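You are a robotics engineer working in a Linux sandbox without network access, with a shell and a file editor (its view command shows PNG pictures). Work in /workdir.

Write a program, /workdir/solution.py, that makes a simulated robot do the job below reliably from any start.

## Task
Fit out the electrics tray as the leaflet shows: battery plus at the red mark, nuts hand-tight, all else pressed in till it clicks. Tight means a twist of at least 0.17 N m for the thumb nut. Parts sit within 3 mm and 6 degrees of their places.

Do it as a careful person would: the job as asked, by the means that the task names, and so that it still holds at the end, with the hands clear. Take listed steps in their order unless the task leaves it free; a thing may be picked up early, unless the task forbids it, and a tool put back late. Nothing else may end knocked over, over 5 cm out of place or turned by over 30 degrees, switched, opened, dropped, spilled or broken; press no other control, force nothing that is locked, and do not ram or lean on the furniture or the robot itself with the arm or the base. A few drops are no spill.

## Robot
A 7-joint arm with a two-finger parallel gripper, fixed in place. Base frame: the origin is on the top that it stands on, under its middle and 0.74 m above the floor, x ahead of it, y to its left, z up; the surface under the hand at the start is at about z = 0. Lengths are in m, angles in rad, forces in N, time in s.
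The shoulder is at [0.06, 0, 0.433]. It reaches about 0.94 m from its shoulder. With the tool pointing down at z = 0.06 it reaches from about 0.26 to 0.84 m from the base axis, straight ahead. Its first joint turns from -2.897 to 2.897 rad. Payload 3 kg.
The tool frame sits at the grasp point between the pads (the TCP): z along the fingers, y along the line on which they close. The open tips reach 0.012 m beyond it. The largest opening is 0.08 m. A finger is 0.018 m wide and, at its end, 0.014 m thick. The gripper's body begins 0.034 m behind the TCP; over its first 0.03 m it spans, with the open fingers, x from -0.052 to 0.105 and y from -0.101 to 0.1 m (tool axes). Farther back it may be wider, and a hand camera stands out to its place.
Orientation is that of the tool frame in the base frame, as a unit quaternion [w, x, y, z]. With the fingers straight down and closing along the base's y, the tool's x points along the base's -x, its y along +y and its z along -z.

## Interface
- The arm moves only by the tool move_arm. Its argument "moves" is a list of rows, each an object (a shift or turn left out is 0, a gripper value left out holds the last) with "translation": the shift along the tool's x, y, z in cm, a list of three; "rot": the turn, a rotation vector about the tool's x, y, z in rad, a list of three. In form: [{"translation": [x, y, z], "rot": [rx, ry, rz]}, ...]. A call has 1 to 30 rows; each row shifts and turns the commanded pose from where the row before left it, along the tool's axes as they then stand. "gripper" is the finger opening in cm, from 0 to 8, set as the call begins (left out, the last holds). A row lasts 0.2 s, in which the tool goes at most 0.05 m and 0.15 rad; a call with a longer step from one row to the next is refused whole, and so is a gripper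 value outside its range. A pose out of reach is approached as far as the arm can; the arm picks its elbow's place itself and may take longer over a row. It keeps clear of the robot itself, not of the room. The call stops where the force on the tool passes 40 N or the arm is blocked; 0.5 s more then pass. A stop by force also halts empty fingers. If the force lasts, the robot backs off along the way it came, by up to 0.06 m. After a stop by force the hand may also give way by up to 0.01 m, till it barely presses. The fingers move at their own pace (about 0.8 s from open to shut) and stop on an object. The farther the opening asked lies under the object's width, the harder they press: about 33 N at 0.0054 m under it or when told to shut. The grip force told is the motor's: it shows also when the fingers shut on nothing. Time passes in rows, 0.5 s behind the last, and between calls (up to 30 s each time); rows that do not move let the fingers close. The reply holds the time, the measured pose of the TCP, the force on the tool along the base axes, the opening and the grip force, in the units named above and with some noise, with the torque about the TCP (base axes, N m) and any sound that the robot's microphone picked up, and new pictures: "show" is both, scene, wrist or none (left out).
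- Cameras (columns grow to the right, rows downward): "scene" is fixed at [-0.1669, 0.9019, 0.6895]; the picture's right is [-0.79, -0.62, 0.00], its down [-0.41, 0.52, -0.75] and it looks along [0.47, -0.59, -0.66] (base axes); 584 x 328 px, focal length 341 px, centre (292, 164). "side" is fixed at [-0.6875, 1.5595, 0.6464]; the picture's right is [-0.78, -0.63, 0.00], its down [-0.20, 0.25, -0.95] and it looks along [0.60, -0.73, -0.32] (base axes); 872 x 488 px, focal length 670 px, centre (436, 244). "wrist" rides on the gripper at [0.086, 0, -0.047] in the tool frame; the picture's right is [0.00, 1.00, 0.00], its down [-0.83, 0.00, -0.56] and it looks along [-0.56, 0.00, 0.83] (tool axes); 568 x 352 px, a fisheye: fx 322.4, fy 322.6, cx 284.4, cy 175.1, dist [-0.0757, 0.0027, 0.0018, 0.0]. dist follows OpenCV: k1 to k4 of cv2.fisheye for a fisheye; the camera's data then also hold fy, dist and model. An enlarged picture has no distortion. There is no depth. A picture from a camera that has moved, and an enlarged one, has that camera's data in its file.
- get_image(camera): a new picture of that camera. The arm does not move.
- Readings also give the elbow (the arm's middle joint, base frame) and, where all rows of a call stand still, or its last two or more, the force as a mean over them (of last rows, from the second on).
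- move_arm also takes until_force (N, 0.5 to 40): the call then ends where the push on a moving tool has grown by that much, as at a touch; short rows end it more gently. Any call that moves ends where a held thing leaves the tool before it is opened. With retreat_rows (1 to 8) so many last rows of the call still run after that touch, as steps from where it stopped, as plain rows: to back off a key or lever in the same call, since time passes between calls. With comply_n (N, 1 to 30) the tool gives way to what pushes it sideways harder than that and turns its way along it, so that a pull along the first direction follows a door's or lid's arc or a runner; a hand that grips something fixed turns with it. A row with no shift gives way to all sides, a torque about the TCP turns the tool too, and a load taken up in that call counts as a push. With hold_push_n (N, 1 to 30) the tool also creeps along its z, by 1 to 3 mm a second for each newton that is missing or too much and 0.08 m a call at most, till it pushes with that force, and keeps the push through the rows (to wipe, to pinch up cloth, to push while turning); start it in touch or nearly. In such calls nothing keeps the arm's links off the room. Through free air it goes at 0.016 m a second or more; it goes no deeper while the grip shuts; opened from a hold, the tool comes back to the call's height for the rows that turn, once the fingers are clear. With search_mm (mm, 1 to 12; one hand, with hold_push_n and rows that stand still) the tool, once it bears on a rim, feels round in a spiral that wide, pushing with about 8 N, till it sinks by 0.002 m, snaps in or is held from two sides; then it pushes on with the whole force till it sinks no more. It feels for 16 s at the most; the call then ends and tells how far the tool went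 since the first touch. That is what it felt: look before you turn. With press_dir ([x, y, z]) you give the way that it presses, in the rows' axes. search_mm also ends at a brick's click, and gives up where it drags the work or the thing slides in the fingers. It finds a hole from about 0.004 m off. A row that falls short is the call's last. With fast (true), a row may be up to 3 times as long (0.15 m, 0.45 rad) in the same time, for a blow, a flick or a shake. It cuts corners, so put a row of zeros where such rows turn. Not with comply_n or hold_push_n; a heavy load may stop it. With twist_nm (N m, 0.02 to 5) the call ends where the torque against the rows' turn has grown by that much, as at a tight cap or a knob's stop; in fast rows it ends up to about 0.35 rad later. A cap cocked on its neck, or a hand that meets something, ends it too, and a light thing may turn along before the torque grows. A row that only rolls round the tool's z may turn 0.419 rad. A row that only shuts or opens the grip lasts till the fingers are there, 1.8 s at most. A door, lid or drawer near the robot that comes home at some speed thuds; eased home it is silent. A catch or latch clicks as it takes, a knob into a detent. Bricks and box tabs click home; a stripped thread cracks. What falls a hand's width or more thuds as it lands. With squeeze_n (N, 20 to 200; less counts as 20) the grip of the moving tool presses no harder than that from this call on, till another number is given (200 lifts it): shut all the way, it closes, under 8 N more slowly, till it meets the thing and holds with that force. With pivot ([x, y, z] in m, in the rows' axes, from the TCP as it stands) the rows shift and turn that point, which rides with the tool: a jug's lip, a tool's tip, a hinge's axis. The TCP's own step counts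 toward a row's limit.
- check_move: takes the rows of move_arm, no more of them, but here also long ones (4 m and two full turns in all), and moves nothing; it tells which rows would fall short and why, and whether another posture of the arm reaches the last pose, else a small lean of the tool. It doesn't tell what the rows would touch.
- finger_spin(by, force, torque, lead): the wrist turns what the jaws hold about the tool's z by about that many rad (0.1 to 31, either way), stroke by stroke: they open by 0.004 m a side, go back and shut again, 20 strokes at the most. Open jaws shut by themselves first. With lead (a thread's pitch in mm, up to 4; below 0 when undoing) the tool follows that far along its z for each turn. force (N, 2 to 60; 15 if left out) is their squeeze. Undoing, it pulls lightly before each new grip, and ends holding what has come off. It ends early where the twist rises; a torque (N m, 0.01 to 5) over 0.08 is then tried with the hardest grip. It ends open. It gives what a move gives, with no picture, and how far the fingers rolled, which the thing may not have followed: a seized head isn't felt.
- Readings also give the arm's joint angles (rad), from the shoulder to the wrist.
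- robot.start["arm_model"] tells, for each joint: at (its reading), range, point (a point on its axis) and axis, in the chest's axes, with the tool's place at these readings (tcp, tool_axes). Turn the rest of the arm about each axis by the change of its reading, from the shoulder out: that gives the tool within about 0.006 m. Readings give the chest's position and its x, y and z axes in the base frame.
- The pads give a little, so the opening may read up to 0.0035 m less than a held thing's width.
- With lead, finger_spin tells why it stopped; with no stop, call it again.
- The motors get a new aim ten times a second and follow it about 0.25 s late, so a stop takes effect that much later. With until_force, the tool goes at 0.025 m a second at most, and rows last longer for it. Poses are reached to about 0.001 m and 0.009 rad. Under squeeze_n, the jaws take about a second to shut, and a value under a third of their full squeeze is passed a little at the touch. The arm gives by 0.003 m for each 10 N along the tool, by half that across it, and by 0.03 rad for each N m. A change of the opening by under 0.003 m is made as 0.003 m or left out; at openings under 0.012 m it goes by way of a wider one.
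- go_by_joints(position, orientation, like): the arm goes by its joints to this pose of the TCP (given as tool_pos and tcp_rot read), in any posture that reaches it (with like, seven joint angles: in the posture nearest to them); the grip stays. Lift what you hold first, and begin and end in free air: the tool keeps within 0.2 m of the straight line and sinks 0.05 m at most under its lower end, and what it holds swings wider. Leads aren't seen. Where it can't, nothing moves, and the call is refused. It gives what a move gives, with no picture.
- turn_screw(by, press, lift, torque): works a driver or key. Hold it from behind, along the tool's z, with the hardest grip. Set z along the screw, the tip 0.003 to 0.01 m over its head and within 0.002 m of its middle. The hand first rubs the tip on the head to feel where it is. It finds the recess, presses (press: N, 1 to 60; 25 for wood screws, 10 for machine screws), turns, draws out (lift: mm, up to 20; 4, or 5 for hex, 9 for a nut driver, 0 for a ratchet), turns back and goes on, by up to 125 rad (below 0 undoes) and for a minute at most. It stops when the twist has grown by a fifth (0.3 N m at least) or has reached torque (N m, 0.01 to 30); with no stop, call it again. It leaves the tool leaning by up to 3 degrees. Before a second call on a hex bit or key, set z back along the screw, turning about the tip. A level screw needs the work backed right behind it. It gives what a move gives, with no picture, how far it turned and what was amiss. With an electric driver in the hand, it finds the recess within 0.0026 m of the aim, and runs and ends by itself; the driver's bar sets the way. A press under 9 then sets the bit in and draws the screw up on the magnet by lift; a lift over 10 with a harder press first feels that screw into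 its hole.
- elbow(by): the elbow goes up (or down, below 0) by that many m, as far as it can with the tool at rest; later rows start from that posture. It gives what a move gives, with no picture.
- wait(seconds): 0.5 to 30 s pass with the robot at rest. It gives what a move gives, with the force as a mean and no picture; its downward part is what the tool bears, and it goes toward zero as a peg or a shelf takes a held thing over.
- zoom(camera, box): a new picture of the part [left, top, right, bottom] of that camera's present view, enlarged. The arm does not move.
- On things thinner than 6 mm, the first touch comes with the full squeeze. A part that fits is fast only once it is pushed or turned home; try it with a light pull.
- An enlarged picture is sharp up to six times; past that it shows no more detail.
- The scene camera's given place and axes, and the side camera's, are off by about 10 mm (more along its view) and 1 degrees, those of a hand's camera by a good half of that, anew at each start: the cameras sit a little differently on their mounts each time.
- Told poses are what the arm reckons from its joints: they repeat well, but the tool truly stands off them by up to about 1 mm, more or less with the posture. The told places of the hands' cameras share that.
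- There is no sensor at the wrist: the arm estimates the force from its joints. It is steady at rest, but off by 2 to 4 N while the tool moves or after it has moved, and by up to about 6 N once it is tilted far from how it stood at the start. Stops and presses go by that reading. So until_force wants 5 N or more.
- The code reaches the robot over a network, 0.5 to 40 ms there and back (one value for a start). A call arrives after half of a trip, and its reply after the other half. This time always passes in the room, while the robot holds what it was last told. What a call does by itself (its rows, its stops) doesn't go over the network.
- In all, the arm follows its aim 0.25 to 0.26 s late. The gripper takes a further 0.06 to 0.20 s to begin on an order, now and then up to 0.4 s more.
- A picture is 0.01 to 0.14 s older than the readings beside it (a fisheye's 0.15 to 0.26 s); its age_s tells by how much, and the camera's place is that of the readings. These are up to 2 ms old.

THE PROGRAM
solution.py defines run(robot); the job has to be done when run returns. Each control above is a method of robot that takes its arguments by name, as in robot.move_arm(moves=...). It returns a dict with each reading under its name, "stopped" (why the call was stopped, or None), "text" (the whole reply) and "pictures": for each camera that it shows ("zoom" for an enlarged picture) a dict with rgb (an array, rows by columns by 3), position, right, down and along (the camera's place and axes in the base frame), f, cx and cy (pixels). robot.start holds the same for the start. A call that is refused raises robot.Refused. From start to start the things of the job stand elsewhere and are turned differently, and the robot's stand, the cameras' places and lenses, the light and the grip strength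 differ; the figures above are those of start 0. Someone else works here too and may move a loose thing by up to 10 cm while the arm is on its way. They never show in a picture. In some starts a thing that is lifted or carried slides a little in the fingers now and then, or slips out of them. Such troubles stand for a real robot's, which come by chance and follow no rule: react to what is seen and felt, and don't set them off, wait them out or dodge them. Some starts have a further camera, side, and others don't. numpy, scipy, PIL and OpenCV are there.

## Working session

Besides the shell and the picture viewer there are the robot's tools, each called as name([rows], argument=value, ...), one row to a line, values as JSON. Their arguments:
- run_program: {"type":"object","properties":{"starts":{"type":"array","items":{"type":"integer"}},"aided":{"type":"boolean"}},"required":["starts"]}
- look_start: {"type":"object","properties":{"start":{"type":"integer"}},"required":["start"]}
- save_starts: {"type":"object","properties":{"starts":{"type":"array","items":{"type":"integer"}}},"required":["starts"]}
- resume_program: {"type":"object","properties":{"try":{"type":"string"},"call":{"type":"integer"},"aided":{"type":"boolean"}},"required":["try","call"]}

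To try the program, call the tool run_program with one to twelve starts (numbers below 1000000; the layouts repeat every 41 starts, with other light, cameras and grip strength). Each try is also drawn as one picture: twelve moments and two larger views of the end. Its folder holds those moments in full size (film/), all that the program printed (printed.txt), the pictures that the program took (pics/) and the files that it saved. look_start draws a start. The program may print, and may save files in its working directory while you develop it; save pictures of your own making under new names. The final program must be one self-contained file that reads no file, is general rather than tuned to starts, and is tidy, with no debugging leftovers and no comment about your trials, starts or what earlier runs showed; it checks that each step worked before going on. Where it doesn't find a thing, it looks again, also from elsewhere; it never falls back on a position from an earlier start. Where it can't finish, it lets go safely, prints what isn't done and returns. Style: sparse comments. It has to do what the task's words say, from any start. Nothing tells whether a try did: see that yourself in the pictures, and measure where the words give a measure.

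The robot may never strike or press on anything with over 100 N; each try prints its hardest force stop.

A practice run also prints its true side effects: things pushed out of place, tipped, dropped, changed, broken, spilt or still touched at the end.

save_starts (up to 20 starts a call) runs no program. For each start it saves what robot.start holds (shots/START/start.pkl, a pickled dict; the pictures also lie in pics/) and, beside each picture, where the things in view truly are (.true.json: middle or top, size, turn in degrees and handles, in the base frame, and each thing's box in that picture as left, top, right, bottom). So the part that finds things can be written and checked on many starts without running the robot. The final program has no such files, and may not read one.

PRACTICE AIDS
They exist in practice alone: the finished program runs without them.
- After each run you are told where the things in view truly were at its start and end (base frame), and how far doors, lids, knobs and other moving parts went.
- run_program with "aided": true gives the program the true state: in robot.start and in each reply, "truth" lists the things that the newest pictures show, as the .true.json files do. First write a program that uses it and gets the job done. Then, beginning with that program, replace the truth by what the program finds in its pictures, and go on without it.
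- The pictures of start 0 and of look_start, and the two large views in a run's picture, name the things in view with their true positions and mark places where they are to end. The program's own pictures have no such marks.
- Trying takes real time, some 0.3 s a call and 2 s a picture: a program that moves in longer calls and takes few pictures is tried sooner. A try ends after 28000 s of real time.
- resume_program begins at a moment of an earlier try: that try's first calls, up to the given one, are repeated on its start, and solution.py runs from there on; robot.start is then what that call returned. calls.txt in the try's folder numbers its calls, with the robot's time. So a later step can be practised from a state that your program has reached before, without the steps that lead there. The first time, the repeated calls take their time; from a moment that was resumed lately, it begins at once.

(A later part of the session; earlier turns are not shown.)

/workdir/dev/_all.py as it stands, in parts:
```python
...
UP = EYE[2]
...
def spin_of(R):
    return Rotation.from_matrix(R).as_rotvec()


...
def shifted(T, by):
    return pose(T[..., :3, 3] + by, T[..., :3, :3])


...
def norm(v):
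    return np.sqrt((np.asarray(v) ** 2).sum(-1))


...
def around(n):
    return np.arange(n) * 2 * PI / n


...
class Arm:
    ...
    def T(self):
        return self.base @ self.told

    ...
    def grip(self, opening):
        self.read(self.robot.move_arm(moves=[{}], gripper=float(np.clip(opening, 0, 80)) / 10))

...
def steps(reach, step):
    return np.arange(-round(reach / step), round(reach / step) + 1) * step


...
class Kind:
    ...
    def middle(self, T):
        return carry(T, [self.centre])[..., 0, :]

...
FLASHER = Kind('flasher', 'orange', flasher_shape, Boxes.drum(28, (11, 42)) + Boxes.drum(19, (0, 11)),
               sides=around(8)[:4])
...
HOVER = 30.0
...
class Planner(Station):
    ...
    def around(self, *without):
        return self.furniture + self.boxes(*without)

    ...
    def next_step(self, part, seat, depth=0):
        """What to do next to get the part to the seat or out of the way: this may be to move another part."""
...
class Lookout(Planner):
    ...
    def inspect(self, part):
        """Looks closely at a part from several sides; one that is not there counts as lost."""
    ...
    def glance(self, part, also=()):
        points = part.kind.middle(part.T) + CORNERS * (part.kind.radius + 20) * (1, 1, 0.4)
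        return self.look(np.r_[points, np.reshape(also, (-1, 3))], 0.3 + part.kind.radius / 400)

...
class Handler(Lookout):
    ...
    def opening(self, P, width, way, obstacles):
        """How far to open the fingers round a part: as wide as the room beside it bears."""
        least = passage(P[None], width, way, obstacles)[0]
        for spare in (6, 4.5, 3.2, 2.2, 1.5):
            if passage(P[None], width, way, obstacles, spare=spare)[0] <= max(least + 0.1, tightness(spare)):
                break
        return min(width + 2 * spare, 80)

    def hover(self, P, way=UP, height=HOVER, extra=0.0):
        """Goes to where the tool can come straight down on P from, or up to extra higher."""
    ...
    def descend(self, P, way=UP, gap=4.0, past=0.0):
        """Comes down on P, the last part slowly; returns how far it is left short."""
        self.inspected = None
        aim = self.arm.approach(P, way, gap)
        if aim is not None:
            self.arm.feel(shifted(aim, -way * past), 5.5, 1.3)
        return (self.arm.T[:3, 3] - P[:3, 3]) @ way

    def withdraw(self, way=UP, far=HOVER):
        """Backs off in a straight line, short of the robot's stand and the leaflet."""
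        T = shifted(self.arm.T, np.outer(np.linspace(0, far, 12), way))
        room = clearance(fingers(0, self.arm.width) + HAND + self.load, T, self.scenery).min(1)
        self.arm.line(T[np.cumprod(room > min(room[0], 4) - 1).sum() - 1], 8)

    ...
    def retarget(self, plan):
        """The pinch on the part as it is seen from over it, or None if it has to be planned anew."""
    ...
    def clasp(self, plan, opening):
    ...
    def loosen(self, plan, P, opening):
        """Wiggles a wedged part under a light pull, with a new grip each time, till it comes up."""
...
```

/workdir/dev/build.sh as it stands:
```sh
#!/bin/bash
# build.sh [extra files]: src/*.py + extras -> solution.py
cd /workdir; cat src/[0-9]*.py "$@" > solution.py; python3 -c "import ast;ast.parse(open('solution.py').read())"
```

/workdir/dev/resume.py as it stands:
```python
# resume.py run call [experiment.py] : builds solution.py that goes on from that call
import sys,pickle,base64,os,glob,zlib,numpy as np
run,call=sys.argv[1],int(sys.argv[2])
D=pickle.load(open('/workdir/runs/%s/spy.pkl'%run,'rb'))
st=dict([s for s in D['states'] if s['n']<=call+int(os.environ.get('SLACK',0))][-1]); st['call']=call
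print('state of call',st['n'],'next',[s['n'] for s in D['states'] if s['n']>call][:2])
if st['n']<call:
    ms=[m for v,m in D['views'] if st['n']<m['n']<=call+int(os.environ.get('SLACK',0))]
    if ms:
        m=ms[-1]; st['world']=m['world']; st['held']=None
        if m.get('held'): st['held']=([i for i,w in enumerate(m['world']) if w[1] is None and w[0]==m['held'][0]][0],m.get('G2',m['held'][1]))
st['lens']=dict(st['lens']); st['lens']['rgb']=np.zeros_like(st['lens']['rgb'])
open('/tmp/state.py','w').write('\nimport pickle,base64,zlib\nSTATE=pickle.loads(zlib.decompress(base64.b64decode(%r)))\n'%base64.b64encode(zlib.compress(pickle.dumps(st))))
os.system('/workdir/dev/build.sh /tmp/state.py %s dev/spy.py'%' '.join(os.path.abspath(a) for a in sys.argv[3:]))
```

```bash
cd /workdir; for s in 197 242 243 245 247 249; do echo "== $s"; grep -n -B4 -A1 "stopped on its way" runs/058_start$s/log.txt | cut -c1-230 | head -24; done
```

```text
== 197
139- 246  355 = True 
140- 246  355 set_down [13.   0.   2.5]/y0,t90 [10 A fuse -48]
141- 246  355  free_spot <10 A fuse None> [13.   0.   2.5]/y0,t90 19.00 [302.7  17.8  57.9] [10 A fuse -48] = [ -75.  -128.     2.5]/y67,t90 
142- 249  360  . go_b [ -79.2 -137.6   35.1] F [0.2 0.4 0.9] w0.0 ['stopped: the held thing left the tool']
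143: 249  360 !set_down Trouble the arm was stopped on its way
144- 249  360 recover 
--
478- 797 1075 = True 
479- 797 1075 set_down [0. 0. 0.]/y0,t180 [relay -35]
480- 797 1075  free_spot <relay None> [0. 0. 0.]/y0,t180 30.00 [440.2 184.2  54.1] [relay -35] = [440. 180.   0.]/y0,t180 
481- 798 1077  . go_b [440.7 187.4  86. ] F [ 2.1 -0.1 -0.3] w0.0 ['stopped: the held thing left the tool']
482: 798 1077 !set_down Trouble the arm was stopped on its way
483- 798 1077 recover 
--
735-1272 2042 = True 
736-1272 2042 set_down [0. 0. 0.]/y0,t180 [red cap -85]
737-1272 2042  free_spot <red cap None> [0. 0. 0.]/y0,t180 16.00 [-409.9  -10.    52.4] [red cap -85] = [-120. -140.    0.]/y-157,t180 
738-1273 2045  . go_b [-376.4  -44.5   78.1] F [ 0.1 -0.2 -4.3] w0.0 ['stopped: the held thing left the tool']
739:1273 2045 !set_down Trouble the arm was stopped on its way
740-1273 2045 recover 
== 242
424- 735  969 insert [-35.   4.  25.]/y-180,t180 [relay -35]
425- 736  972  !refused go_by_joints it found no way there; nothing moved [-0.05, 0.53, 0.66, 2.66, 2.02, -0.4, 0.89] [0.79, 0.11, 0.02, 2.67, 0.44, 0.39, -0.76]
426- 736  972  !refused go_by_joints it found no way there; nothing moved [-0.05, 0.53, 0.66, 2.66, 2.02, -0.4, 0.89] [0.72, 0.16, 0.08, 2.62, 0.65, 0.26, -0.97]
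427- 740  986  . go_b [-37.1   6.4 112.9] F [ 2.1 -1.9  0.6] w23.1 ['stopped: the force on the tool passed its limit at 40 N (the readings are from after the stop)']
428: 740  986 !insert Trouble the arm was stopped on its way
429- 740  986 recover 
430- 740  986 ending <relay None> 24.00 [relay -35] = Plan(1.0   Seat-35^0  ) 
431- 740  986 insert [-35.   4.  25.]/y0,t180 [relay -35]
432: 742  992 !insert Trouble the arm was stopped on its way
433- 742  992 recover 
434- 742  992 ending <relay None> 24.00 [relay -35] = Plan(4.9   Seat-35^0  ) 
435- 742  992 insert [-35.   4.  25.]/y0,t180 [relay -35]
436- 743  993  . move [-34.5   6.3  90.5] F [ 0.2  0.3 -0.6] w23.3 ['stopped in row 2: the force on the tool passed its limit at 48 N (the readings are from after the stop)']
437: 743  993 !insert Trouble the arm was stopped on its way
438- 743  993 recover 
--
549- 901 1276  in_hand 1.62 shift [2.5 0.5 0. ] turn [ 0.1  1.4 -0.3] w29.2 
550- 903 1278   . move [-34.4  -5.5  86.7] F [ 1.6 -0.8  2.3] w29.2 ['stopped in row 2: UF']
551- 903 1278  drive [-34.5  -5.   57.2]/y89,t-1 [relay -35] = 29.56 
552- 905 1280  . move [-34.8  -5.2  86.7] F [ 1.5 -0.9 -0.8] w29.2 ['stopped in row 1: the force on the tool passed its limit at 40 N (the readings are from after the stop)']
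553: 905 1280 !insert Trouble the arm was stopped on its way
554- 905 1280 recover 
--
575- 933 1340 = False 
== 243
440- 869 1256  . move [275.3 155.8  43.7] F [ 0.6 -0.7  2.2] w26.8 ['stopped in row 2: UF']
441- 870 1258 = True 
442- 870 1258 insert [30.  4. 25.]/y-15,t180 [flasher 30]
443- 871 1259  . go_b [248.6 163.8 103.6] F [-0.3 -1.3  0.8] w0.0 ['stopped: the held thing left the tool']
444: 871 1259 !insert Trouble the arm was stopped on its way
445- 871 1259 recover 
--
455- 897 1284  . move [259.7 167.8  44. ] F [-1.6  0.3  5.4] w26.8 ['stopped in row 3: UF']
456- 898 1285 = True 
457- 898 1285 insert [30.  4. 25.]/y-210,t180 [flasher 30]
458- 900 1287  . go_b [260.8 168.   77. ] F [ 1.  -0.4  0.4] w0.0 ['stopped: the held thing left the tool']
459: 900 1287 !insert Trouble the arm was stopped on its way
460- 900 1287 recover 
--
470- 926 1312  . move [259.4 170.1  42.4] F [ 0.3 -0.8  3.8] w26.8 ['stopped in row 3: UF']
471- 927 1313 = True 
472- 927 1313 insert [30.  4. 25.]/y75,t180 [flasher 30]
473- 929 1315  . go_b [221.7 167.7  99.1] F [ 0.1 -1.1  0.5] w0.0 ['stopped: the held thing left the tool']
474: 929 1315 !insert Trouble the arm was stopped on its way
475- 929 1315 recover 
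--
486- 954 1344  . move [246.9 172.   43.5] F [-1.1 -0.7  1.9] w27.2 ['stopped in row 3: UF']
487- 955 1345 = True 
488- 955 1345 insert [30.  4. 25.]/y-195,t180 [flasher 30]
== 245
54- 114  163   . move [ -6.1 -45.   62.5] F [-0.8 -0.5 -1.4] w3.9 ['stopped in row 1: UF']
55- 115  163   . move [ -6.1 -45.2  62.3] F [-0.6 -1.4 -1.1] w3.9 ['stopped in row 2: UF']
56- 115  163  drive [ -6.2 -44.8  51.6]/y89,t7 [30 A fuse -8] = 10.77 
57- 117  165  . move [ -6.1 -45.1  73.6] F [-1.6 -0.2 -1.5] w0.0 ['stopped in row 1: the held thing left the tool']
58: 117  165 !insert Trouble the arm was stopped on its way
59- 117  165 recover 
--
90- 166  235 = True 
91- 166  235 set_down [13.   0.   2.5]/y0,t90 [20 A fuse -28]
92- 166  235  free_spot <20 A fuse None> [13.   0.   2.5]/y0,t90 19.00 [288.9  32.8  56.9] [20 A fuse -28] = [435.  168.    2.5]/y-112,t90 
93- 169  240  . go_b [400.5 145.6  81.8] F [-2.3 -1.2 -0.9] w0.0 ['stopped: the held thing left the tool']
94: 169  240 !set_down Trouble the arm was stopped on its way
95- 169  240 recover 
--
207- 352  488 = True 
208- 352  488 set_down [13.   0.   2.5]/y0,t90 [15 A fuse -68]
209- 352  488  free_spot <15 A fuse None> [13.   0.   2.5]/y0,t90 19.00 [367.1   9.   56.2] [15 A fuse -68] = [430.8 110.8   2.5]/y-134,t90 
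210- 353  489  . go_b [376.   21.4  67.5] F [-2.7  0.8 -1. ] w0.0 ['stopped: the held thing left the tool']
211: 353  489 !set_down Trouble the arm was stopped on its way
212- 353  489 recover 
--
540- 903 1244 = True 
541- 903 1244 set_down [0. 0. 0.]/y0,t180 [bar -45]
542- 903 1244  free_spot <bar None> [0. 0. 0.]/y0,t180 48.00 [-293.3   82.3   58.6] [bar -45] = [-260. -220.    0.]/y90,t180 
== 247
547- 905 1284  descend [-265.2  110.    82. ]/y-179,t0 [0. 0. 1.] 14.00 = -0.48 
548- 908 1288 = True 
549- 908 1288 insert [-45.  58.  25.]/y0,t180 [battery -45]
550- 910 1291  . go_b [-235.6  107.3  190.3] F [-0.9  0.   0.1] w0.0 ['stopped: the held thing left the tool']
551: 910 1291 !insert Trouble the arm was stopped on its way
552- 910 1291 recover 
--
561- 930 1317  descend [-247.4  110.6   81.8]/y0,t0 [0. 0. 1.] 14.00 = 1.02 
562- 933 1322 = True 
563- 933 1322 insert [-45.  58.  25.]/y0,t180 [battery -45]
564- 934 1324  . go_b [-193.1   99.9  246.9] F [-0.4  0.2 -1.3] w0.0 ['heard: thud', 'stopped: the held thing left the tool']
565: 934 1324 !insert Trouble the arm was stopped on its way
566- 934 1324 recover 
== 249
127- 190  278 ending <30 A fuse None> 19.30 [30 A fuse -8] = Plan(12.3   floor  ) 
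128- 190  278 set_down [13.   0.   2.5]/y0,t90 [30 A fuse -8]
129- 190  278  free_spot <30 A fuse None> [13.   0.   2.5]/y0,t90 19.30 [220.7  16.8  57.1] [30 A fuse -8] = [-140.  -127.     2.5]/y-269,t90 
130- 193  286  . go_b [  3.6 -10.6 144.8] F [-0.2  1.9 -0.6] w0.0 ['heard: thud', 'stopped: the held thing left the tool']
131: 193  286 !set_down Trouble the arm was stopped on its way
132- 193  286 recover 
--
321- 512  736  descend [257.6 131.   24.3]/y-259,t-25 [0. 0. 1.] 5.30 = 0.24 
322- 515  739 = True 
323- 515  739 park [181.4 -10.   13.4]/y0,t168 [10 A fuse 180]
324- 517  742  . go_b [268.8 111.8 104. ] F [ 0.1  1.4 -0.2] w0.0 ['heard: thud', 'stopped: the held thing left the tool']
325: 517  742 !park Trouble the arm was stopped on its way
326- 517  742 recover 
```

```bash
cd /workdir; for s in 242 243; do echo "== $s"; grep -n "######\|TRAY SHIFT\|tray_in\|40 N\|force on the tool pass\|blocked\|loosen" runs/058_start$s/log.txt | cut -c1-200 | head -50; done
```

```text
== 242
19:  60   60 ###### [30 A fuse -8] rss 313
65: 142  190 ###### [20 A fuse -28] rss 313
113: 218  288 ###### [10 A fuse -48] rss 313
135: 250  331  loosen Plan(0.9 10 A fuse P=[288.  119.1  34. ]/y-134,t0 Seat-48^0 w19 ) [286.3 119.3  34. ]/y-133,t0 30.90
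151: 303  389  tray_in 0.82 [-0.6 -0.2  0.2] yaw 0.10
153: 307  395  tray_in 0.91 [-0.6  0.   0.1] yaw 0.04
175: 337  434 ###### [15 A fuse -68] rss 313
238: 437  578 ###### [10 A fuse -88] rss 313
290: 522  685 ###### [5 A fuse -108] rss 313
345: 609  793 ###### [fuse cover -58] rss 313
376: 660  860 ###### [relay -100] rss 313
416: 721  950 ###### [relay -35] rss 313
427: 740  986  . go_b [-37.1   6.4 112.9] F [ 2.1 -1.9  0.6] w23.1 ['stopped: the force on the tool passed its limit at 40 N (the readings are from after the stop)']
436: 743  993  . move [-34.5   6.3  90.5] F [ 0.2  0.3 -0.6] w23.3 ['stopped in row 2: the force on the tool passed its limit at 48 N (the readings are from after the stop)']
470: 785 1068  tray_in 0.18 [-15.   13.6   1.6] yaw -0.27
472: 789 1072  tray_in 0.15 [-16.5   8.2  -7. ] yaw -0.23
474: 793 1078  tray_in 0.23 [ 2.3  2.6 -7.3] yaw 3.35
476: 797 1086  tray_in 0.19 [-13.4   5.4 -11.2] yaw 0.84
534: 877 1236  tray_in 0.14 [-12.2   9.7 -11.8] yaw -2.27
536: 881 1241  tray_in 0.11 [-13.5   7.1  -2.6] yaw -1.16
538: 884 1250  tray_in 0.19 [ 5.  13.6 -5. ] yaw 1.77
540: 887 1255  tray_in 0.14 [-16.4   1.1  -1.3] yaw 3.62
552: 905 1280  . move [-34.8  -5.2  86.7] F [ 1.5 -0.9 -0.8] w29.2 ['stopped in row 1: the force on the tool passed its limit at 40 N (the readings are from after the stop)']
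578: 936 1348  . go_b [-35.8  -9.   86.4] F [ 2.2 -0.4  0.6] w29.2 ['stopped: the force on the tool passed its limit at 40 N (the readings are from after the stop)']
611: 977 1423  tray_in 0.22 [-20.2  10.8  -8.2] yaw 2.30
613: 981 1428  tray_in 0.17 [ 6.6 11.9 -2.1] yaw -3.52
615: 985 1437  tray_in 0.17 [-13.9  13.3   0.1] yaw 2.72
617: 989 1444  tray_in 0.13 [-12.9   8.6 -12.9] yaw -3.66
674:1072 1596  tray_in 0.17 [ 4.5 12.8 -1.5] yaw -0.16
676:1076 1601  tray_in 0.14 [-17.3   7.1  -8.1] yaw -0.70
678:1080 1607  tray_in 0.18 [ 0.9 -0.  -4.7] yaw 3.42
680:1084 1614  tray_in 0.19 [-13.    1.4 -16.4] yaw 2.01
740:1167 1761  tray_in 0.17 [-19.3  11.3  -6.6] yaw 2.95
742:1171 1766  tray_in 0.21 [-18.3  20.6  11.8] yaw 1.70
744:1175 1775  tray_in 0.20 [-12.9  15.3  -4.3] yaw 2.32
746:1179 1782  tray_in 0.14 [-12.4   7.8 -13.3] yaw -3.59
754:1192 1805  . go_b [-21.9   3.5  84.8] F [ 2.3 -0.3 -0.4] w23.5 ['stopped: the force on the tool passed its limit at 40 N (the readings are from after the stop)']
757:1192 1805 ###### [flasher 30] rss 313
823:1370 2070 ###### [relay -35] rss 329
882:1455 2224  tray_in 0.18 [-15.   12.6   0.3] yaw -0.47
884:1459 2228  tray_in 0.13 [-18.4   7.7 -10.4] yaw -0.22
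886:1463 2235  tray_in 0.19 [ 1.4  0.2 -5.1] yaw 3.39
888:1467 2242  tray_in 0.20 [-13.9   4.6 -10.2] yaw 0.64
917:1506 2319  . go_b [-38.1   5.2 109. ] F [ 0.8  0.7 -0.1] w22.8 ['stopped: the force on the tool passed its limit at 40 N (the readings are from after the stop)']
935:1526 2352  . move [-38.2   5.7  98.4] F [-0.2 -0.7 -0.2] w22.8 ['stopped in row 1: the force on the tool passed its limit at 40 N (the readings are from after the stop)']
968:1567 2426  tray_in 0.13 [-12.5   8.9 -12.7] yaw -2.14
970:1571 2431  tray_in 0.15 [-14.8  11.7   1.8] yaw 2.52
972:1574 2439  tray_in 0.16 [ 2.7 14.3  1.8] yaw 0.99
974:1577 2445  tray_in 0.19 [-7.8  4.5 12.1] yaw 2.17
1032:1655 2586  tray_in 0.14 [  7.3  14.3 -10.7] yaw 2.00
== 243
21: 170  220 ###### [30 A fuse -8] rss 450
69: 250  361 ###### [20 A fuse -28] rss 450
117: 333  471 ###### [10 A fuse -48] rss 450
139: 368  520 ###### [15 A fuse -68] rss 450
204: 487  688  tray_in 0.78 [-0.5  0.1  0.5] yaw 0.04
206: 491  691  tray_in 0.66 [-0.5 -0.1  0.4] yaw 0.12
228: 523  737 ###### [10 A fuse -88] rss 450
262: 583  819 ###### [5 A fuse -108] rss 450
275: 603  860  . move [238.2  87.   24.2] F [ 0.1 -1.8  1. ] w0.0 ['stopped in row 11: the force on the tool passed its limit at 40 N (the readings are from after the stop)']
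278: 609  868  tray_in 0.72 [-0.3 -0.1  0.6] yaw 0.01
280: 612  872  tray_in 0.79 [-0.6  0.   0.4] yaw 0.05
349: 716 1025 ###### [fuse cover -58] rss 450
378: 769 1101 ###### [relay -100] rss 450
400: 803 1155 ###### [relay -35] rss 450
434: 856 1239 ###### [flasher 30] rss 450
518:1005 1400  tray_in 0.37 [-12.7  -2.6  -2.5] yaw 2.84
520:1011 1408  tray_in 0.29 [-21.7  -8.9 -11.6] yaw 4.17
522:1015 1411  tray_in 0.33 [-15.1 -13.1 -10.5] yaw 4.85
524:1019 1420  tray_in 0.32 [-12.4  -3.3  -0. ] yaw 2.29
```

```bash
cd /workdir; sed -n 416,448p runs/058_start242/log.txt | cut -c1-230; echo; sed -n 434,530p runs/058_start243/log.txt | cut -c1-210; sed -n '737,745p' runs/058_start242/calls.txt | cut -c1-330
```

```text
 721  950 ###### [relay -35] rss 313
 721  950 next_step <relay [300.6   9.9  28.6]> [relay -35] = Plan(1.5 relay P=[300.6   9.9  42.1]/y-43,t-7 Seat-35^0 w24 ) 
 721  950 pick Plan(1.5 relay P=[300.6   9.9  42.1]/y-43,t-7 Seat-35^0 w24 )
 726  957  view 96 (568, 568) drift [ 1.1 -0.3  0.9] tool [301.2  10.   93. ]/y-43,t-7
 726  957  sighted relay True Find([300.5  10.5  28.6] z[-0.0, 0.0, 1.0] 0.78 R)   moved 1.2
 732  965  descend [300.5  10.5  42.1]/y-45,t-7 [0. 0. 1.] 14.00 = -0.61 
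 734  967  . move [301.6  11.4  41.8] F [ 1.9 -2.3  1.2] w23.5 ['stopped in row 2: UF']
 735  969 = True 
 735  969 insert [-35.   4.  25.]/y-180,t180 [relay -35]
 736  972  !refused go_by_joints it found no way there; nothing moved [-0.05, 0.53, 0.66, 2.66, 2.02, -0.4, 0.89] [0.79, 0.11, 0.02, 2.67, 0.44, 0.39, -0.76]
 736  972  !refused go_by_joints it found no way there; nothing moved [-0.05, 0.53, 0.66, 2.66, 2.02, -0.4, 0.89] [0.72, 0.16, 0.08, 2.62, 0.65, 0.26, -0.97]
 740  986  . go_b [-37.1   6.4 112.9] F [ 2.1 -1.9  0.6] w23.1 ['stopped: the force on the tool passed its limit at 40 N (the readings are from after the stop)']
 740  986 !insert Trouble the arm was stopped on its way
 740  986 recover 
 740  986 ending <relay None> 24.00 [relay -35] = Plan(1.0   Seat-35^0  ) 
 740  986 insert [-35.   4.  25.]/y0,t180 [relay -35]
 742  992 !insert Trouble the arm was stopped on its way
 742  992 recover 
 742  992 ending <relay None> 24.00 [relay -35] = Plan(4.9   Seat-35^0  ) 
 742  992 insert [-35.   4.  25.]/y0,t180 [relay -35]
 743  993  . move [-34.5   6.3  90.5] F [ 0.2  0.3 -0.6] w23.3 ['stopped in row 2: the force on the tool passed its limit at 48 N (the readings are from after the stop)']
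 743  993 !insert Trouble the arm was stopped on its way
 743  993 recover 
 743  993 ending <relay None> 24.00 [relay -35] = Plan(5.0   Seat-35^0  ) 
 743  993 insert [-35.   4.  25.]/y-180,t180 [relay -35]
 747 1000  view 97 (568, 568) drift [0.2 0.6 0.2] tool [-37.2   4.3  87.5]/y0,t-7
 747 1000  in_hand 1.34 shift [ 0.6 -1.3  1.6] turn [ 0.5  2.6 -0.3] w23.3 
 749 1002   . move [-35.4   5.2  87.8] F [ 2.2 -2.9  1.6] w23.3 ['stopped in row 2: UF']
 749 1002  drive [-34.9   5.2  58.6]/y0,t-10 [relay -35] = 29.18 
 753 1005  view 98 (568, 568) drift [0.1 0.  0.2] tool [-35.1   3.9  87.7]/y0,t-9
 753 1005  in_hand 1.45 shift [-0.   0.3 -0.2] turn [-0.   0.   0.2] w23.3 
 755 1008   . move [-35.2   4.1  87.7] F [ 2.6 -1.1  2.3] w23.3 ['stopped in row 2: UF']
 755 1008  drive [-34.9   4.9  58.5]/y0,t-10 [relay -35] = 29.25 

 856 1239 ###### [flasher 30] rss 450
 856 1239 next_step <flasher [275.2 158.4  31.6]> [flasher 30] = Plan(1.0 flasher P=[275.4 156.4  43.3]/y-265,t0 Seat30^0 w28 ) 
 856 1239 pick Plan(1.0 flasher P=[275.4 156.4  43.3]/y-265,t0 Seat30^0 w28 )
 862 1248  view 116 (568, 568) drift [-0.1  0.3 -0.3] tool [274.7 156.5  92.5]/y-265,t0
 862 1248  sighted flasher True Find([275.1 158.1  31.6] z[0.0, 0.0, 1.0] 0.89 R)   moved 1.2
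 867 1254  descend [275.3 156.1  43.3]/y-265,t0 [0. 0. 1.] 14.00 = 0.17 
 869 1256  . move [275.3 155.8  43.7] F [ 0.6 -0.7  2.2] w26.8 ['stopped in row 2: UF']
 870 1258 = True 
 870 1258 insert [30.  4. 25.]/y-15,t180 [flasher 30]
 871 1259  . go_b [248.6 163.8 103.6] F [-0.3 -1.3  0.8] w0.0 ['stopped: the held thing left the tool']
 871 1259 !insert Trouble the arm was stopped on its way
 871 1259 recover 
 872 1260 hunt <flasher None>
 879 1263  view 117 (950, 1104) drift [ 0.  -0.  -0.3] tool [260.1 132.  244.6]/y-247,t2
 885 1269  view 118 (906, 1106) drift [-0.6 -0.7  0. ] tool [287.  214.6 237.9]/y-127,t-5
 885 1269  seek flasher Find([259.1 166.7  32.2] z[-0.0, -0.0, 1.0] 0.89 R)  1s
 885 1269 next_step <flasher [259.1 166.7  32.2]> [flasher 30] = Plan(1.1 flasher P=[259.1 166.7  43.9]/y-126,t0 Seat30^0 w28 ) 
 885 1269 pick Plan(1.1 flasher P=[259.1 166.7  43.9]/y-126,t0 Seat30^0 w28 )
 889 1275  view 119 (568, 568) drift [ 0.4 -0.1 -0.3] tool [259.7 167.2  93.3]/y-126,t0
 889 1275  sighted flasher True Find([260.  167.8  32.2] z[-0.0, -0.0, 1.0] 0.89 R)   moved 1.5
 895 1282  descend [260.  167.8  43.9]/y-126,t0 [0. 0. 1.] 14.00 = -0.49 
 897 1284  . move [259.7 167.8  44. ] F [-1.6  0.3  5.4] w26.8 ['stopped in row 3: UF']
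 898 1285 = True 
 898 1285 insert [30.  4. 25.]/y-210,t180 [flasher 30]
 900 1287  . go_b [260.8 168.   77. ] F [ 1.  -0.4  0.4] w0.0 ['stopped: the held thing left the tool']
 900 1287 !insert Trouble the arm was stopped on its way
 900 1287 recover 
 901 1288 hunt <flasher None>
 908 1292  view 120 (906, 1108) drift [ 0.6 -0.2 -0.6] tool [300.9 220.7 236.9]/y-126,t-5
 914 1297  view 121 (954, 1109) drift [-0.2 -0.1  0.1] tool [272.2 137.6 245. ]/y-247,t2
 914 1297  seek flasher Find([260.1 166.2  30.9] z[-0.0, 0.0, 1.0] 0.77 R)  0s
 914 1297 next_step <flasher [260.1 166.2  30.9]> [flasher 30] = Plan(1.1 flasher P=[259.5 170.2  42.7]/y-261,t0 Seat30^0 w28 ) 
 914 1297 pick Plan(1.1 flasher P=[259.5 170.2  42.7]/y-261,t0 Seat30^0 w28 )
 918 1302  view 122 (568, 568) drift [-0.1 -0.2 -0.2] tool [259.9 169.9  92. ]/y-260,t0
 918 1302  sighted flasher True Find([260.2 166.2  30.9] z[0.0, -0.0, 1.0] 0.93 R)   moved 1.4
 924 1309  descend [259.6 170.1  42.7]/y-261,t0 [0. 0. 1.] 14.00 = -0.49 
 926 1312  . move [259.4 170.1  42.4] F [ 0.3 -0.8  3.8] w26.8 ['stopped in row 3: UF']
 927 1313 = True 
 927 1313 insert [30.  4. 25.]/y75,t180 [flasher 30]
 929 1315  . go_b [221.7 167.7  99.1] F [ 0.1 -1.1  0.5] w0.0 ['stopped: the held thing left the tool']
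 929 1315 !insert Trouble the arm was stopped on its way
 929 1315 recover 
 930 1316 hunt <flasher None>
 937 1319  view 123 (957, 1105) drift [-0.6 -0.3  0. ] tool [229.4 130.  244.8]/y-256,t2
 943 1325  view 124 (905, 1109) drift [ 0.3 -0.3 -0.2] tool [270.2 207.7 237.1]/y-135,t-5
 943 1325  seek flasher Find([245.8 170.   31. ] z[0.0, 0.0, 1.0] 0.82 R)  1s
 943 1325 next_step <flasher [245.8 170.   31. ]> [flasher 30] = Plan(1.1 flasher P=[246.6 171.9  42.8]/y66,t0 Seat30^0 w28 ) 
 943 1325 pick Plan(1.1 flasher P=[246.6 171.9  42.8]/y66,t0 Seat30^0 w28 )
 947 1334  view 125 (568, 568) drift [-0.  -0.1  0. ] tool [246.  172.2  92.9]/y66,t0
 947 1334  sighted flasher True Find([246.3 170.9  31. ] z[-0.0, 0.0, 1.0] 0.90 R)   moved 1.4
 951 1340  descend [247.1 172.7  42.8]/y66,t0 [0. 0. 1.] 14.00 = 1.36 
 953 1342  . move [246.9 171.9  43.4] F [-2.  -1.9  1.5] w27.2 ['stopped in row 3: UF']
 954 1344  . move [246.9 172.   43.5] F [-1.1 -0.7  1.9] w27.2 ['stopped in row 3: UF']
 955 1345 = True 
 955 1345 insert [30.  4. 25.]/y-195,t180 [flasher 30]
 957 1347  . go_b [247.2 176.8  77.1] F [ 1.1 -0.6  0.4] w0.0 ['stopped: the held thing left the tool']
 957 1347 !insert Trouble the arm was stopped on its way
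 957 1347 recover 
 958 1348 hunt <flasher None>
 965 1351  view 126 (934, 1105) drift [-0.7 -0.  -0.2] tool [232.1 143.1 244.6]/y66,t2
 969 1357  view 127 (568, 1021) drift [-0.   0.1  0.5] tool [312.  181.3 237.7]/y-173,t-5
 969 1357  seek flasher Find([245.6 170.5  31.5] z[0.0, 0.0, 1.0] 0.87 R)  0s
 969 1357 next_step <flasher [245.6 170.5  31.5]> [flasher 30] = Plan(1.3 flasher P=[241.4 166.1  43.2]/y45,t0 Seat30^0 w28 ) 
 969 1357 pick Plan(1.3 flasher P=[241.4 166.1  43.2]/y45,t0 Seat30^0 w28 )
 973 1365  view 128 (568, 568) drift [ 0.1 -0.2 -0.1] tool [240.9 165.4  92.3]/y45,t0
 973 1365  sighted flasher True Find([246.  169.8  31.5] z[0.0, 0.0, 1.0] 0.92 R)   moved 1.1
 976 1371  descend [241.9 165.5  43.2]/y45,t0 [0. 0. 1.] 14.00 = -0.68 
 978 1373  . move [241.4 166.1  42.9] F [ 0.4 -0.2  1.2] w26.8 ['stopped in row 2: UF']
 979 1374 = True 
 979 1374 insert [30.  4. 25.]/y45,t180 [flasher 30]
 981 1376  . go_b [241.8 165.3  75.2] F [ 1.5 -0.5  1.2] w0.0 ['stopped: the held thing left the tool']
 981 1376 !insert Trouble the arm was stopped on its way
 981 1376 recover 
 982 1377 hunt <flasher None>
 989 1380  view 129 (927, 1106) drift [-0.4  0.1  0.2] tool [222.5 146.6 244.3]/y45,t2
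 993 1386  view 130 (568, 1001) drift [ 0.1 -1.9  0.5] tool [311.4 150.4 237.3]/y-193,t-5
 993 1386  seek flasher Find([245.7 165.8  30.5] z[0.0, 0.0, 1.0] 0.62 R)  1s
 993 1386  inspect <flasher [245.7 165.8  30.5]>
 996 1390   view 131 (568, 568) drift [-0.1 -1.7  0.1] tool [247.3 163.8 148.3]/y-193,t-5
 999 1395   view 132 (568, 568) drift [ 0.2 -0.1  0.1] tool [243.9 165.5 149.2]/y45,t-5
 999 1395   locate <flasher [245.7 165.8  30.5]> _ = Find([246.8 164.9  32.1] z[0.0, 0.0, 1.0] 0.81 R)  
 999 1395  = True 
 999 1395 follow_tray 
1005 1400  view 133 (1050, 1106) drift [-0.3 -0.2  0.4] tool [-105.9 -108.   362. ]/y45,t-5
1005 1400  tray_in 0.37 [-12.7  -2.6  -2.5] yaw 2.84
1011 1408  view 134 (1098, 1105) drift [-0.4 -0.3  0.5] tool [105.6  61.2 361.2]/y-148,t-5
1011 1408  tray_in 0.29 [-21.7  -8.9 -11.6] yaw 4.17
1015 1411  view 135 (568, 1000) drift [-0.  -0.3  1.5] tool [-25.3  43.1 231.2]/y-73,t-5
1015 1411  tray_in 0.33 [-15.1 -13.1 -10.5] yaw 4.85
1019 1420  view 136 (569, 984) drift [-0.1 -0.3 -0.5] tool [ -44.7 -208.6  467.2]/y79,t-5
1019 1420  tray_in 0.32 [-12.4  -3.3  -0. ] yaw 2.29
1019 1420 next_step <flasher [246.8 164.9  32.1]> [flasher 30] = Plan(1.4 flasher P=[248.7 170.6  43.9]/y71,t0 Seat30^0 w28 ) 
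1019 1420 pick Plan(1.4 flasher P=[248.7 170.6  43.9]/y71,t0 Seat30^0 w28 )
1024 1428  view 137 (568, 568) drift [ 0.1 -0.3 -0.1] tool [248.8 170.7  93.5]/y71,t0
1024 1428  sighted flasher True Find([246.9 164.8  32.1] z[0.0, -0.0, 1.0] 0.93 R)   moved 0.3
1027 1434  descend [248.7 170.5  43.9]/y71,t0 [0. 0. 1.] 14.00 = 1.10 
1029 1436  . move [248.2 170.4  45.7] F [0.3 0.7 0.7] w26.8 ['stopped in row 3: UF']
737 979.1 s go_by_joints
738 980.3 s go_by_joints
739 984.4 s go_by_joints
740 985.7 s go_by_joints
741 988.9 s go_by_joints
742 991.5 s go_by_joints
743 992.8 s move_arm
744 996.3 s go_by_joints
745 998.9 s go_by_joints
```

View /workdir/runs/058_start243/film.png

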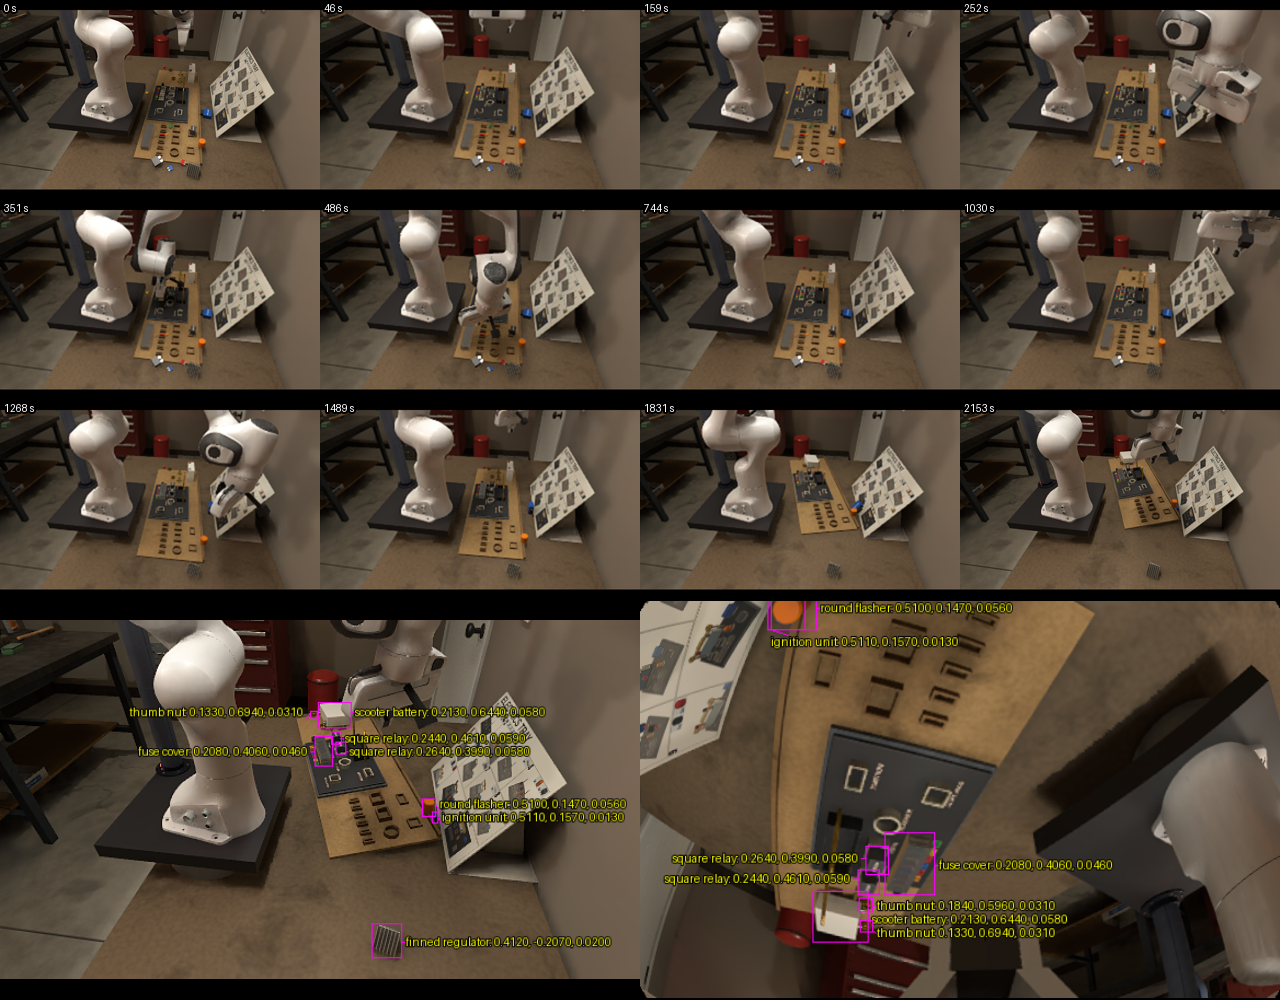

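```bash
cd /workdir/dev; cat > x.py <<'EOF'

LIMIT=900
def EXPERIMENT(F,log,S):
    arm=F.arm
    p=min([p for p in F.parts if p.kind is KIND],key=lambda p:norm(p.kind.middle(p.T)-AT))
    F.inspect(p)
    plan=F.next_step(p,F.steps[2][IDX])
    arm.grip(F.opening(plan.P, plan.width, plan.way, F.around(p))); F.hover(plan.P); P=F.retarget(plan)
    arm.line(shifted(P,UP*HOVER),10); F.descend(P,UP,14); op=arm.width; F.clasp(plan,op)
    def st(name): 
        print(name,(arm.T[:3,3]-P[:3,3]).round(1),np.degrees(spin_of(arm.T[:3,:3]@P[:3,:3].T)).round(0),'F',arm.force,'tq %.2f w%.1f'%(arm.torque,arm.width), arm.stopped)
    st('gripped')
    for z in (2,4,6,9,12,16,12,6,0):
        arm.line(shifted(P,UP*z)); st('z%d'%z)
    _line=arm.line
    def line(*a,**k):
        r=_line(*a,**k); st(' line'); return r
    arm.line=line
    F.loosen(plan,P,op); st('loosened'); F.withdraw(); st('up'); F.glance(p)
KIND,AT,IDX=FLASHER,(275,158,31),2
EOF
python3 resume.py 058_start243 170 x.py
```

```text
state of call 170 next [192, 219]
```

resume_program(try="058_start243", call=170)

```text
start 243: the program ran to its end; ended at 340 s after 102 calls; force stops 0; side effects: none; picture: runs/059_start243/film.png
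truly, at the start (base frame, m): scooter battery middle [0.395, 0.445, 0.056], turned -90.0 degrees; hold-down bar middle [0.325, 0.445, 0.022], turned -90.0 degrees; five amp fuse middle [0.296, -0.048, 0.012], turned -62.0 degrees; ten amp fuse middle [0.373, -0.179, 0.012], turned -90.0 degrees; fifteen amp fuse middle [0.325, -0.206, 0.003], turned -123.0 degrees; ten amp fuse middle [0.275, -0.062, 0.018], turned -90.0 degrees; twenty amp fuse middle [0.138, 0.266, 0.003], turned 119.0 degrees; thirty amp fuse middle [0.304, 0.004, 0.012], turned 166.0 degrees; thumb nut middle [0.254, 0.534, 0.017], turned 53.0 degrees; thumb nut middle [0.284, 0.424, 0.017], turned -153.0 degrees; terminal cap middle [0.205, 0.585, 0.008], turned 27.0 degrees; terminal cap middle [0.224, 0.349, 0.017], turned 172.0 degrees; square relay middle [0.408, -0.026, 0.028], turned -97.0 degrees; square relay middle [0.273, -0.191, 0.018], turned -49.0 degrees; ignition unit middle [0.475, 0.119, 0.012], turned 80.0 degrees; finned regulator middle [0.412, -0.207, 0.02], turned 165.0 degrees
truly, at the end (base frame, m): scooter battery middle [0.395, 0.444, 0.056], turned -90.0 degrees; hold-down bar middle [0.325, 0.444, 0.022], turned -90.0 degrees; five amp fuse middle [0.293, -0.049, 0.012], turned -63.0 degrees; ten amp fuse middle [0.37, -0.18, 0.012], turned -90.0 degrees; fifteen amp fuse middle [0.325, -0.206, 0.003], turned -123.0 degrees; ten amp fuse middle [0.272, -0.063, 0.018], turned -90.0 degrees; twenty amp fuse middle [0.138, 0.266, 0.003], turned 119.0 degrees; thirty amp fuse middle [0.301, 0.003, 0.012], turned 165.0 degrees; thumb nut middle [0.254, 0.533, 0.017], turned 52.0 degrees; thumb nut middle [0.284, 0.423, 0.017], turned -153.0 degrees; terminal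 cap middle [0.205, 0.585, 0.008], turned 27.0 degrees; terminal cap middle [0.223, 0.349, 0.017], turned 172.0 degrees; square relay middle [0.406, -0.027, 0.028], turned -98.0 degrees; square relay middle [0.272, -0.193, 0.018], turned -46.0 degrees; ignition unit middle [0.475, 0.119, 0.012], turned 80.0 degrees; finned regulator middle [0.412, -0.207, 0.02], turned 165.0 degrees
[ 0.  0. -0.] F [-0.6 -0.8  0.6] tq 0.18 w39.8 False
 line [ 1.6 -1.9 -0.5] [0. 0. 0.] F [-4.  -0.1  3.9] tq 0.28 w27.2 True
 line [ 1.5 -2.3  1.1] [-0. -0. 16.] F [-10.2   0.9  -0.2] tq -0.41 w27.2 False
 line [ 1.5 -0.8  3. ] [  0.  -0. -17.] F [ 1.7  0.3 -7.9] tq 0.62 w26.8 False
 line [ 1.1 -2.1  5.5] [ 0.  0. 16.] F [-3.5  6.7 -6.4] tq -0.28 w26.8 False
 line [ 2.1 -1.5  6.1] [-0.  0.  0.] F [-13.1   0.2   4. ] tq 0.13 w26.8 False
 line [ 2.  -1.5  6.2] [-0. -0. -0.] F [-3.   1.3 -4.3] tq 0.07 w26.8 True
 line [ 1.6  1.2 -0.1] [ 0.  0. -1.] F [-0.6 -0.8  1. ] tq 0.08 w40.0 False
 line [ 0.6 -0.8 -0.6] [ 0.  0. -0.] F [-7.5 -1.6  5.5] tq 0.18 w27.2 True
 line [ 0.4 -0.7 -0.4] [-0. -0.  1.] F [-4.8 -1.6  3.2] tq 0.29 w27.2 True
 line [ 1.9 -0.6  0.7] [ -0.   0. -17.] F [ 6.2 -2.8 -6.2] tq 0.72 w27.2 False
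 line [ 2.  -1.   1.2] [  0.   0. -16.] F [ 0.  -2.5  2.5] tq 0.76 w27.0 True
 line [ 2.4 -2.1  2.5] [-0. -0. -1.] F [-1.7 -1.3 -3.8] tq 0.07 w27.2 False
 line [ 2.3 -2.   2.8] [-0.  0. -1.] F [-0.6 -0.3  0.4] tq 0.15 w26.8 True
 line [ 1.3 -0.   0.2] [-0.  0. -0.] F [-0.3 -1.7  0.4] tq 0.18 w40.0 False
 line [ 0.8 -1.6  0.6] [-0.  0.  0.] F [-5.4 -0.7  0.4] tq 0.48 w27.4 False
 line [ 1.3 -2.4  2.9] [-1.  0. 16.] F [-1.   0.1 -5.7] tq 0.04 w26.6 True
 line [ 1.5 -0.5  4. ] [  0.  -0. -16.] F [ 2.6 -1.7 -3.9] tq 0.38 w26.8 False
 line [ 0.9 -2.4  5. ] [ 0. -0. 16.] F [-1.3  2.8  0. ] tq -0.57 w26.6 False
 line [ 2.  -1.7  5.5] [-0. -0.  1.] F [-5.5 -1.   5.5] tq 0.47 w26.6 False
 line [ 1.7 -1.8  6.6] [ 0. -0.  1.] F [-4.6 -1.   3. ] tq 0.24 w26.8 True
 line [ 2.1  0.3 -0.3] [-0.  0. -1.] F [-0.6  0.2  0.4] tq 0.04 w39.8 False
 line [ 1.4 -1.5  0. ] [-0.  0. -0.] F [-5.6 -1.7 -2.7] tq 0.12 w27.2 False
 line [ 1.3 -2.   1.2] [-1.  0. 15.] F [-12.6  -3.4   8.1] tq -0.44 w27.0 False
 line [ 2.4 -1.   5.4] [  0.   0. -16.] F [ 1.9 -1.3 -8.8] tq 0.39 w27.2 False
 line [ 1.3 -2.   6.6] [ 0.  0. 16.] F [-11.1   1.7   6.5] tq -0.54 w26.8 False
 line [ 2.9 -2.   6.6] [-0. -0.  0.] F [-9.  -0.4  7. ] tq 0.48 w26.8 False
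 line [ 2.7 -2.1  6.9] [ 0. -0.  0.] F [-5.6 -1.2  0. ] tq 0.27 w26.8 True
 line [ 2.6 -0.7 36.5] [ 0. -0. -0.] F [ 0.4 -0.8  0.3] tq -0.03 w40.0 False
Stopped: the flasher is stuck
Not done: 30 A fuse, 20 A fuse, 10 A fuse, 15 A fuse, 10 A fuse, 5 A fuse, fuse cover, relay, relay, flasher, regulator, ignition unit, battery, bar, thumb nut, thumb nut, red cap, black cap, the nuts are not tight
robot 340 s, real 162 s, cpu 2 s, calls 272, rss 228
```

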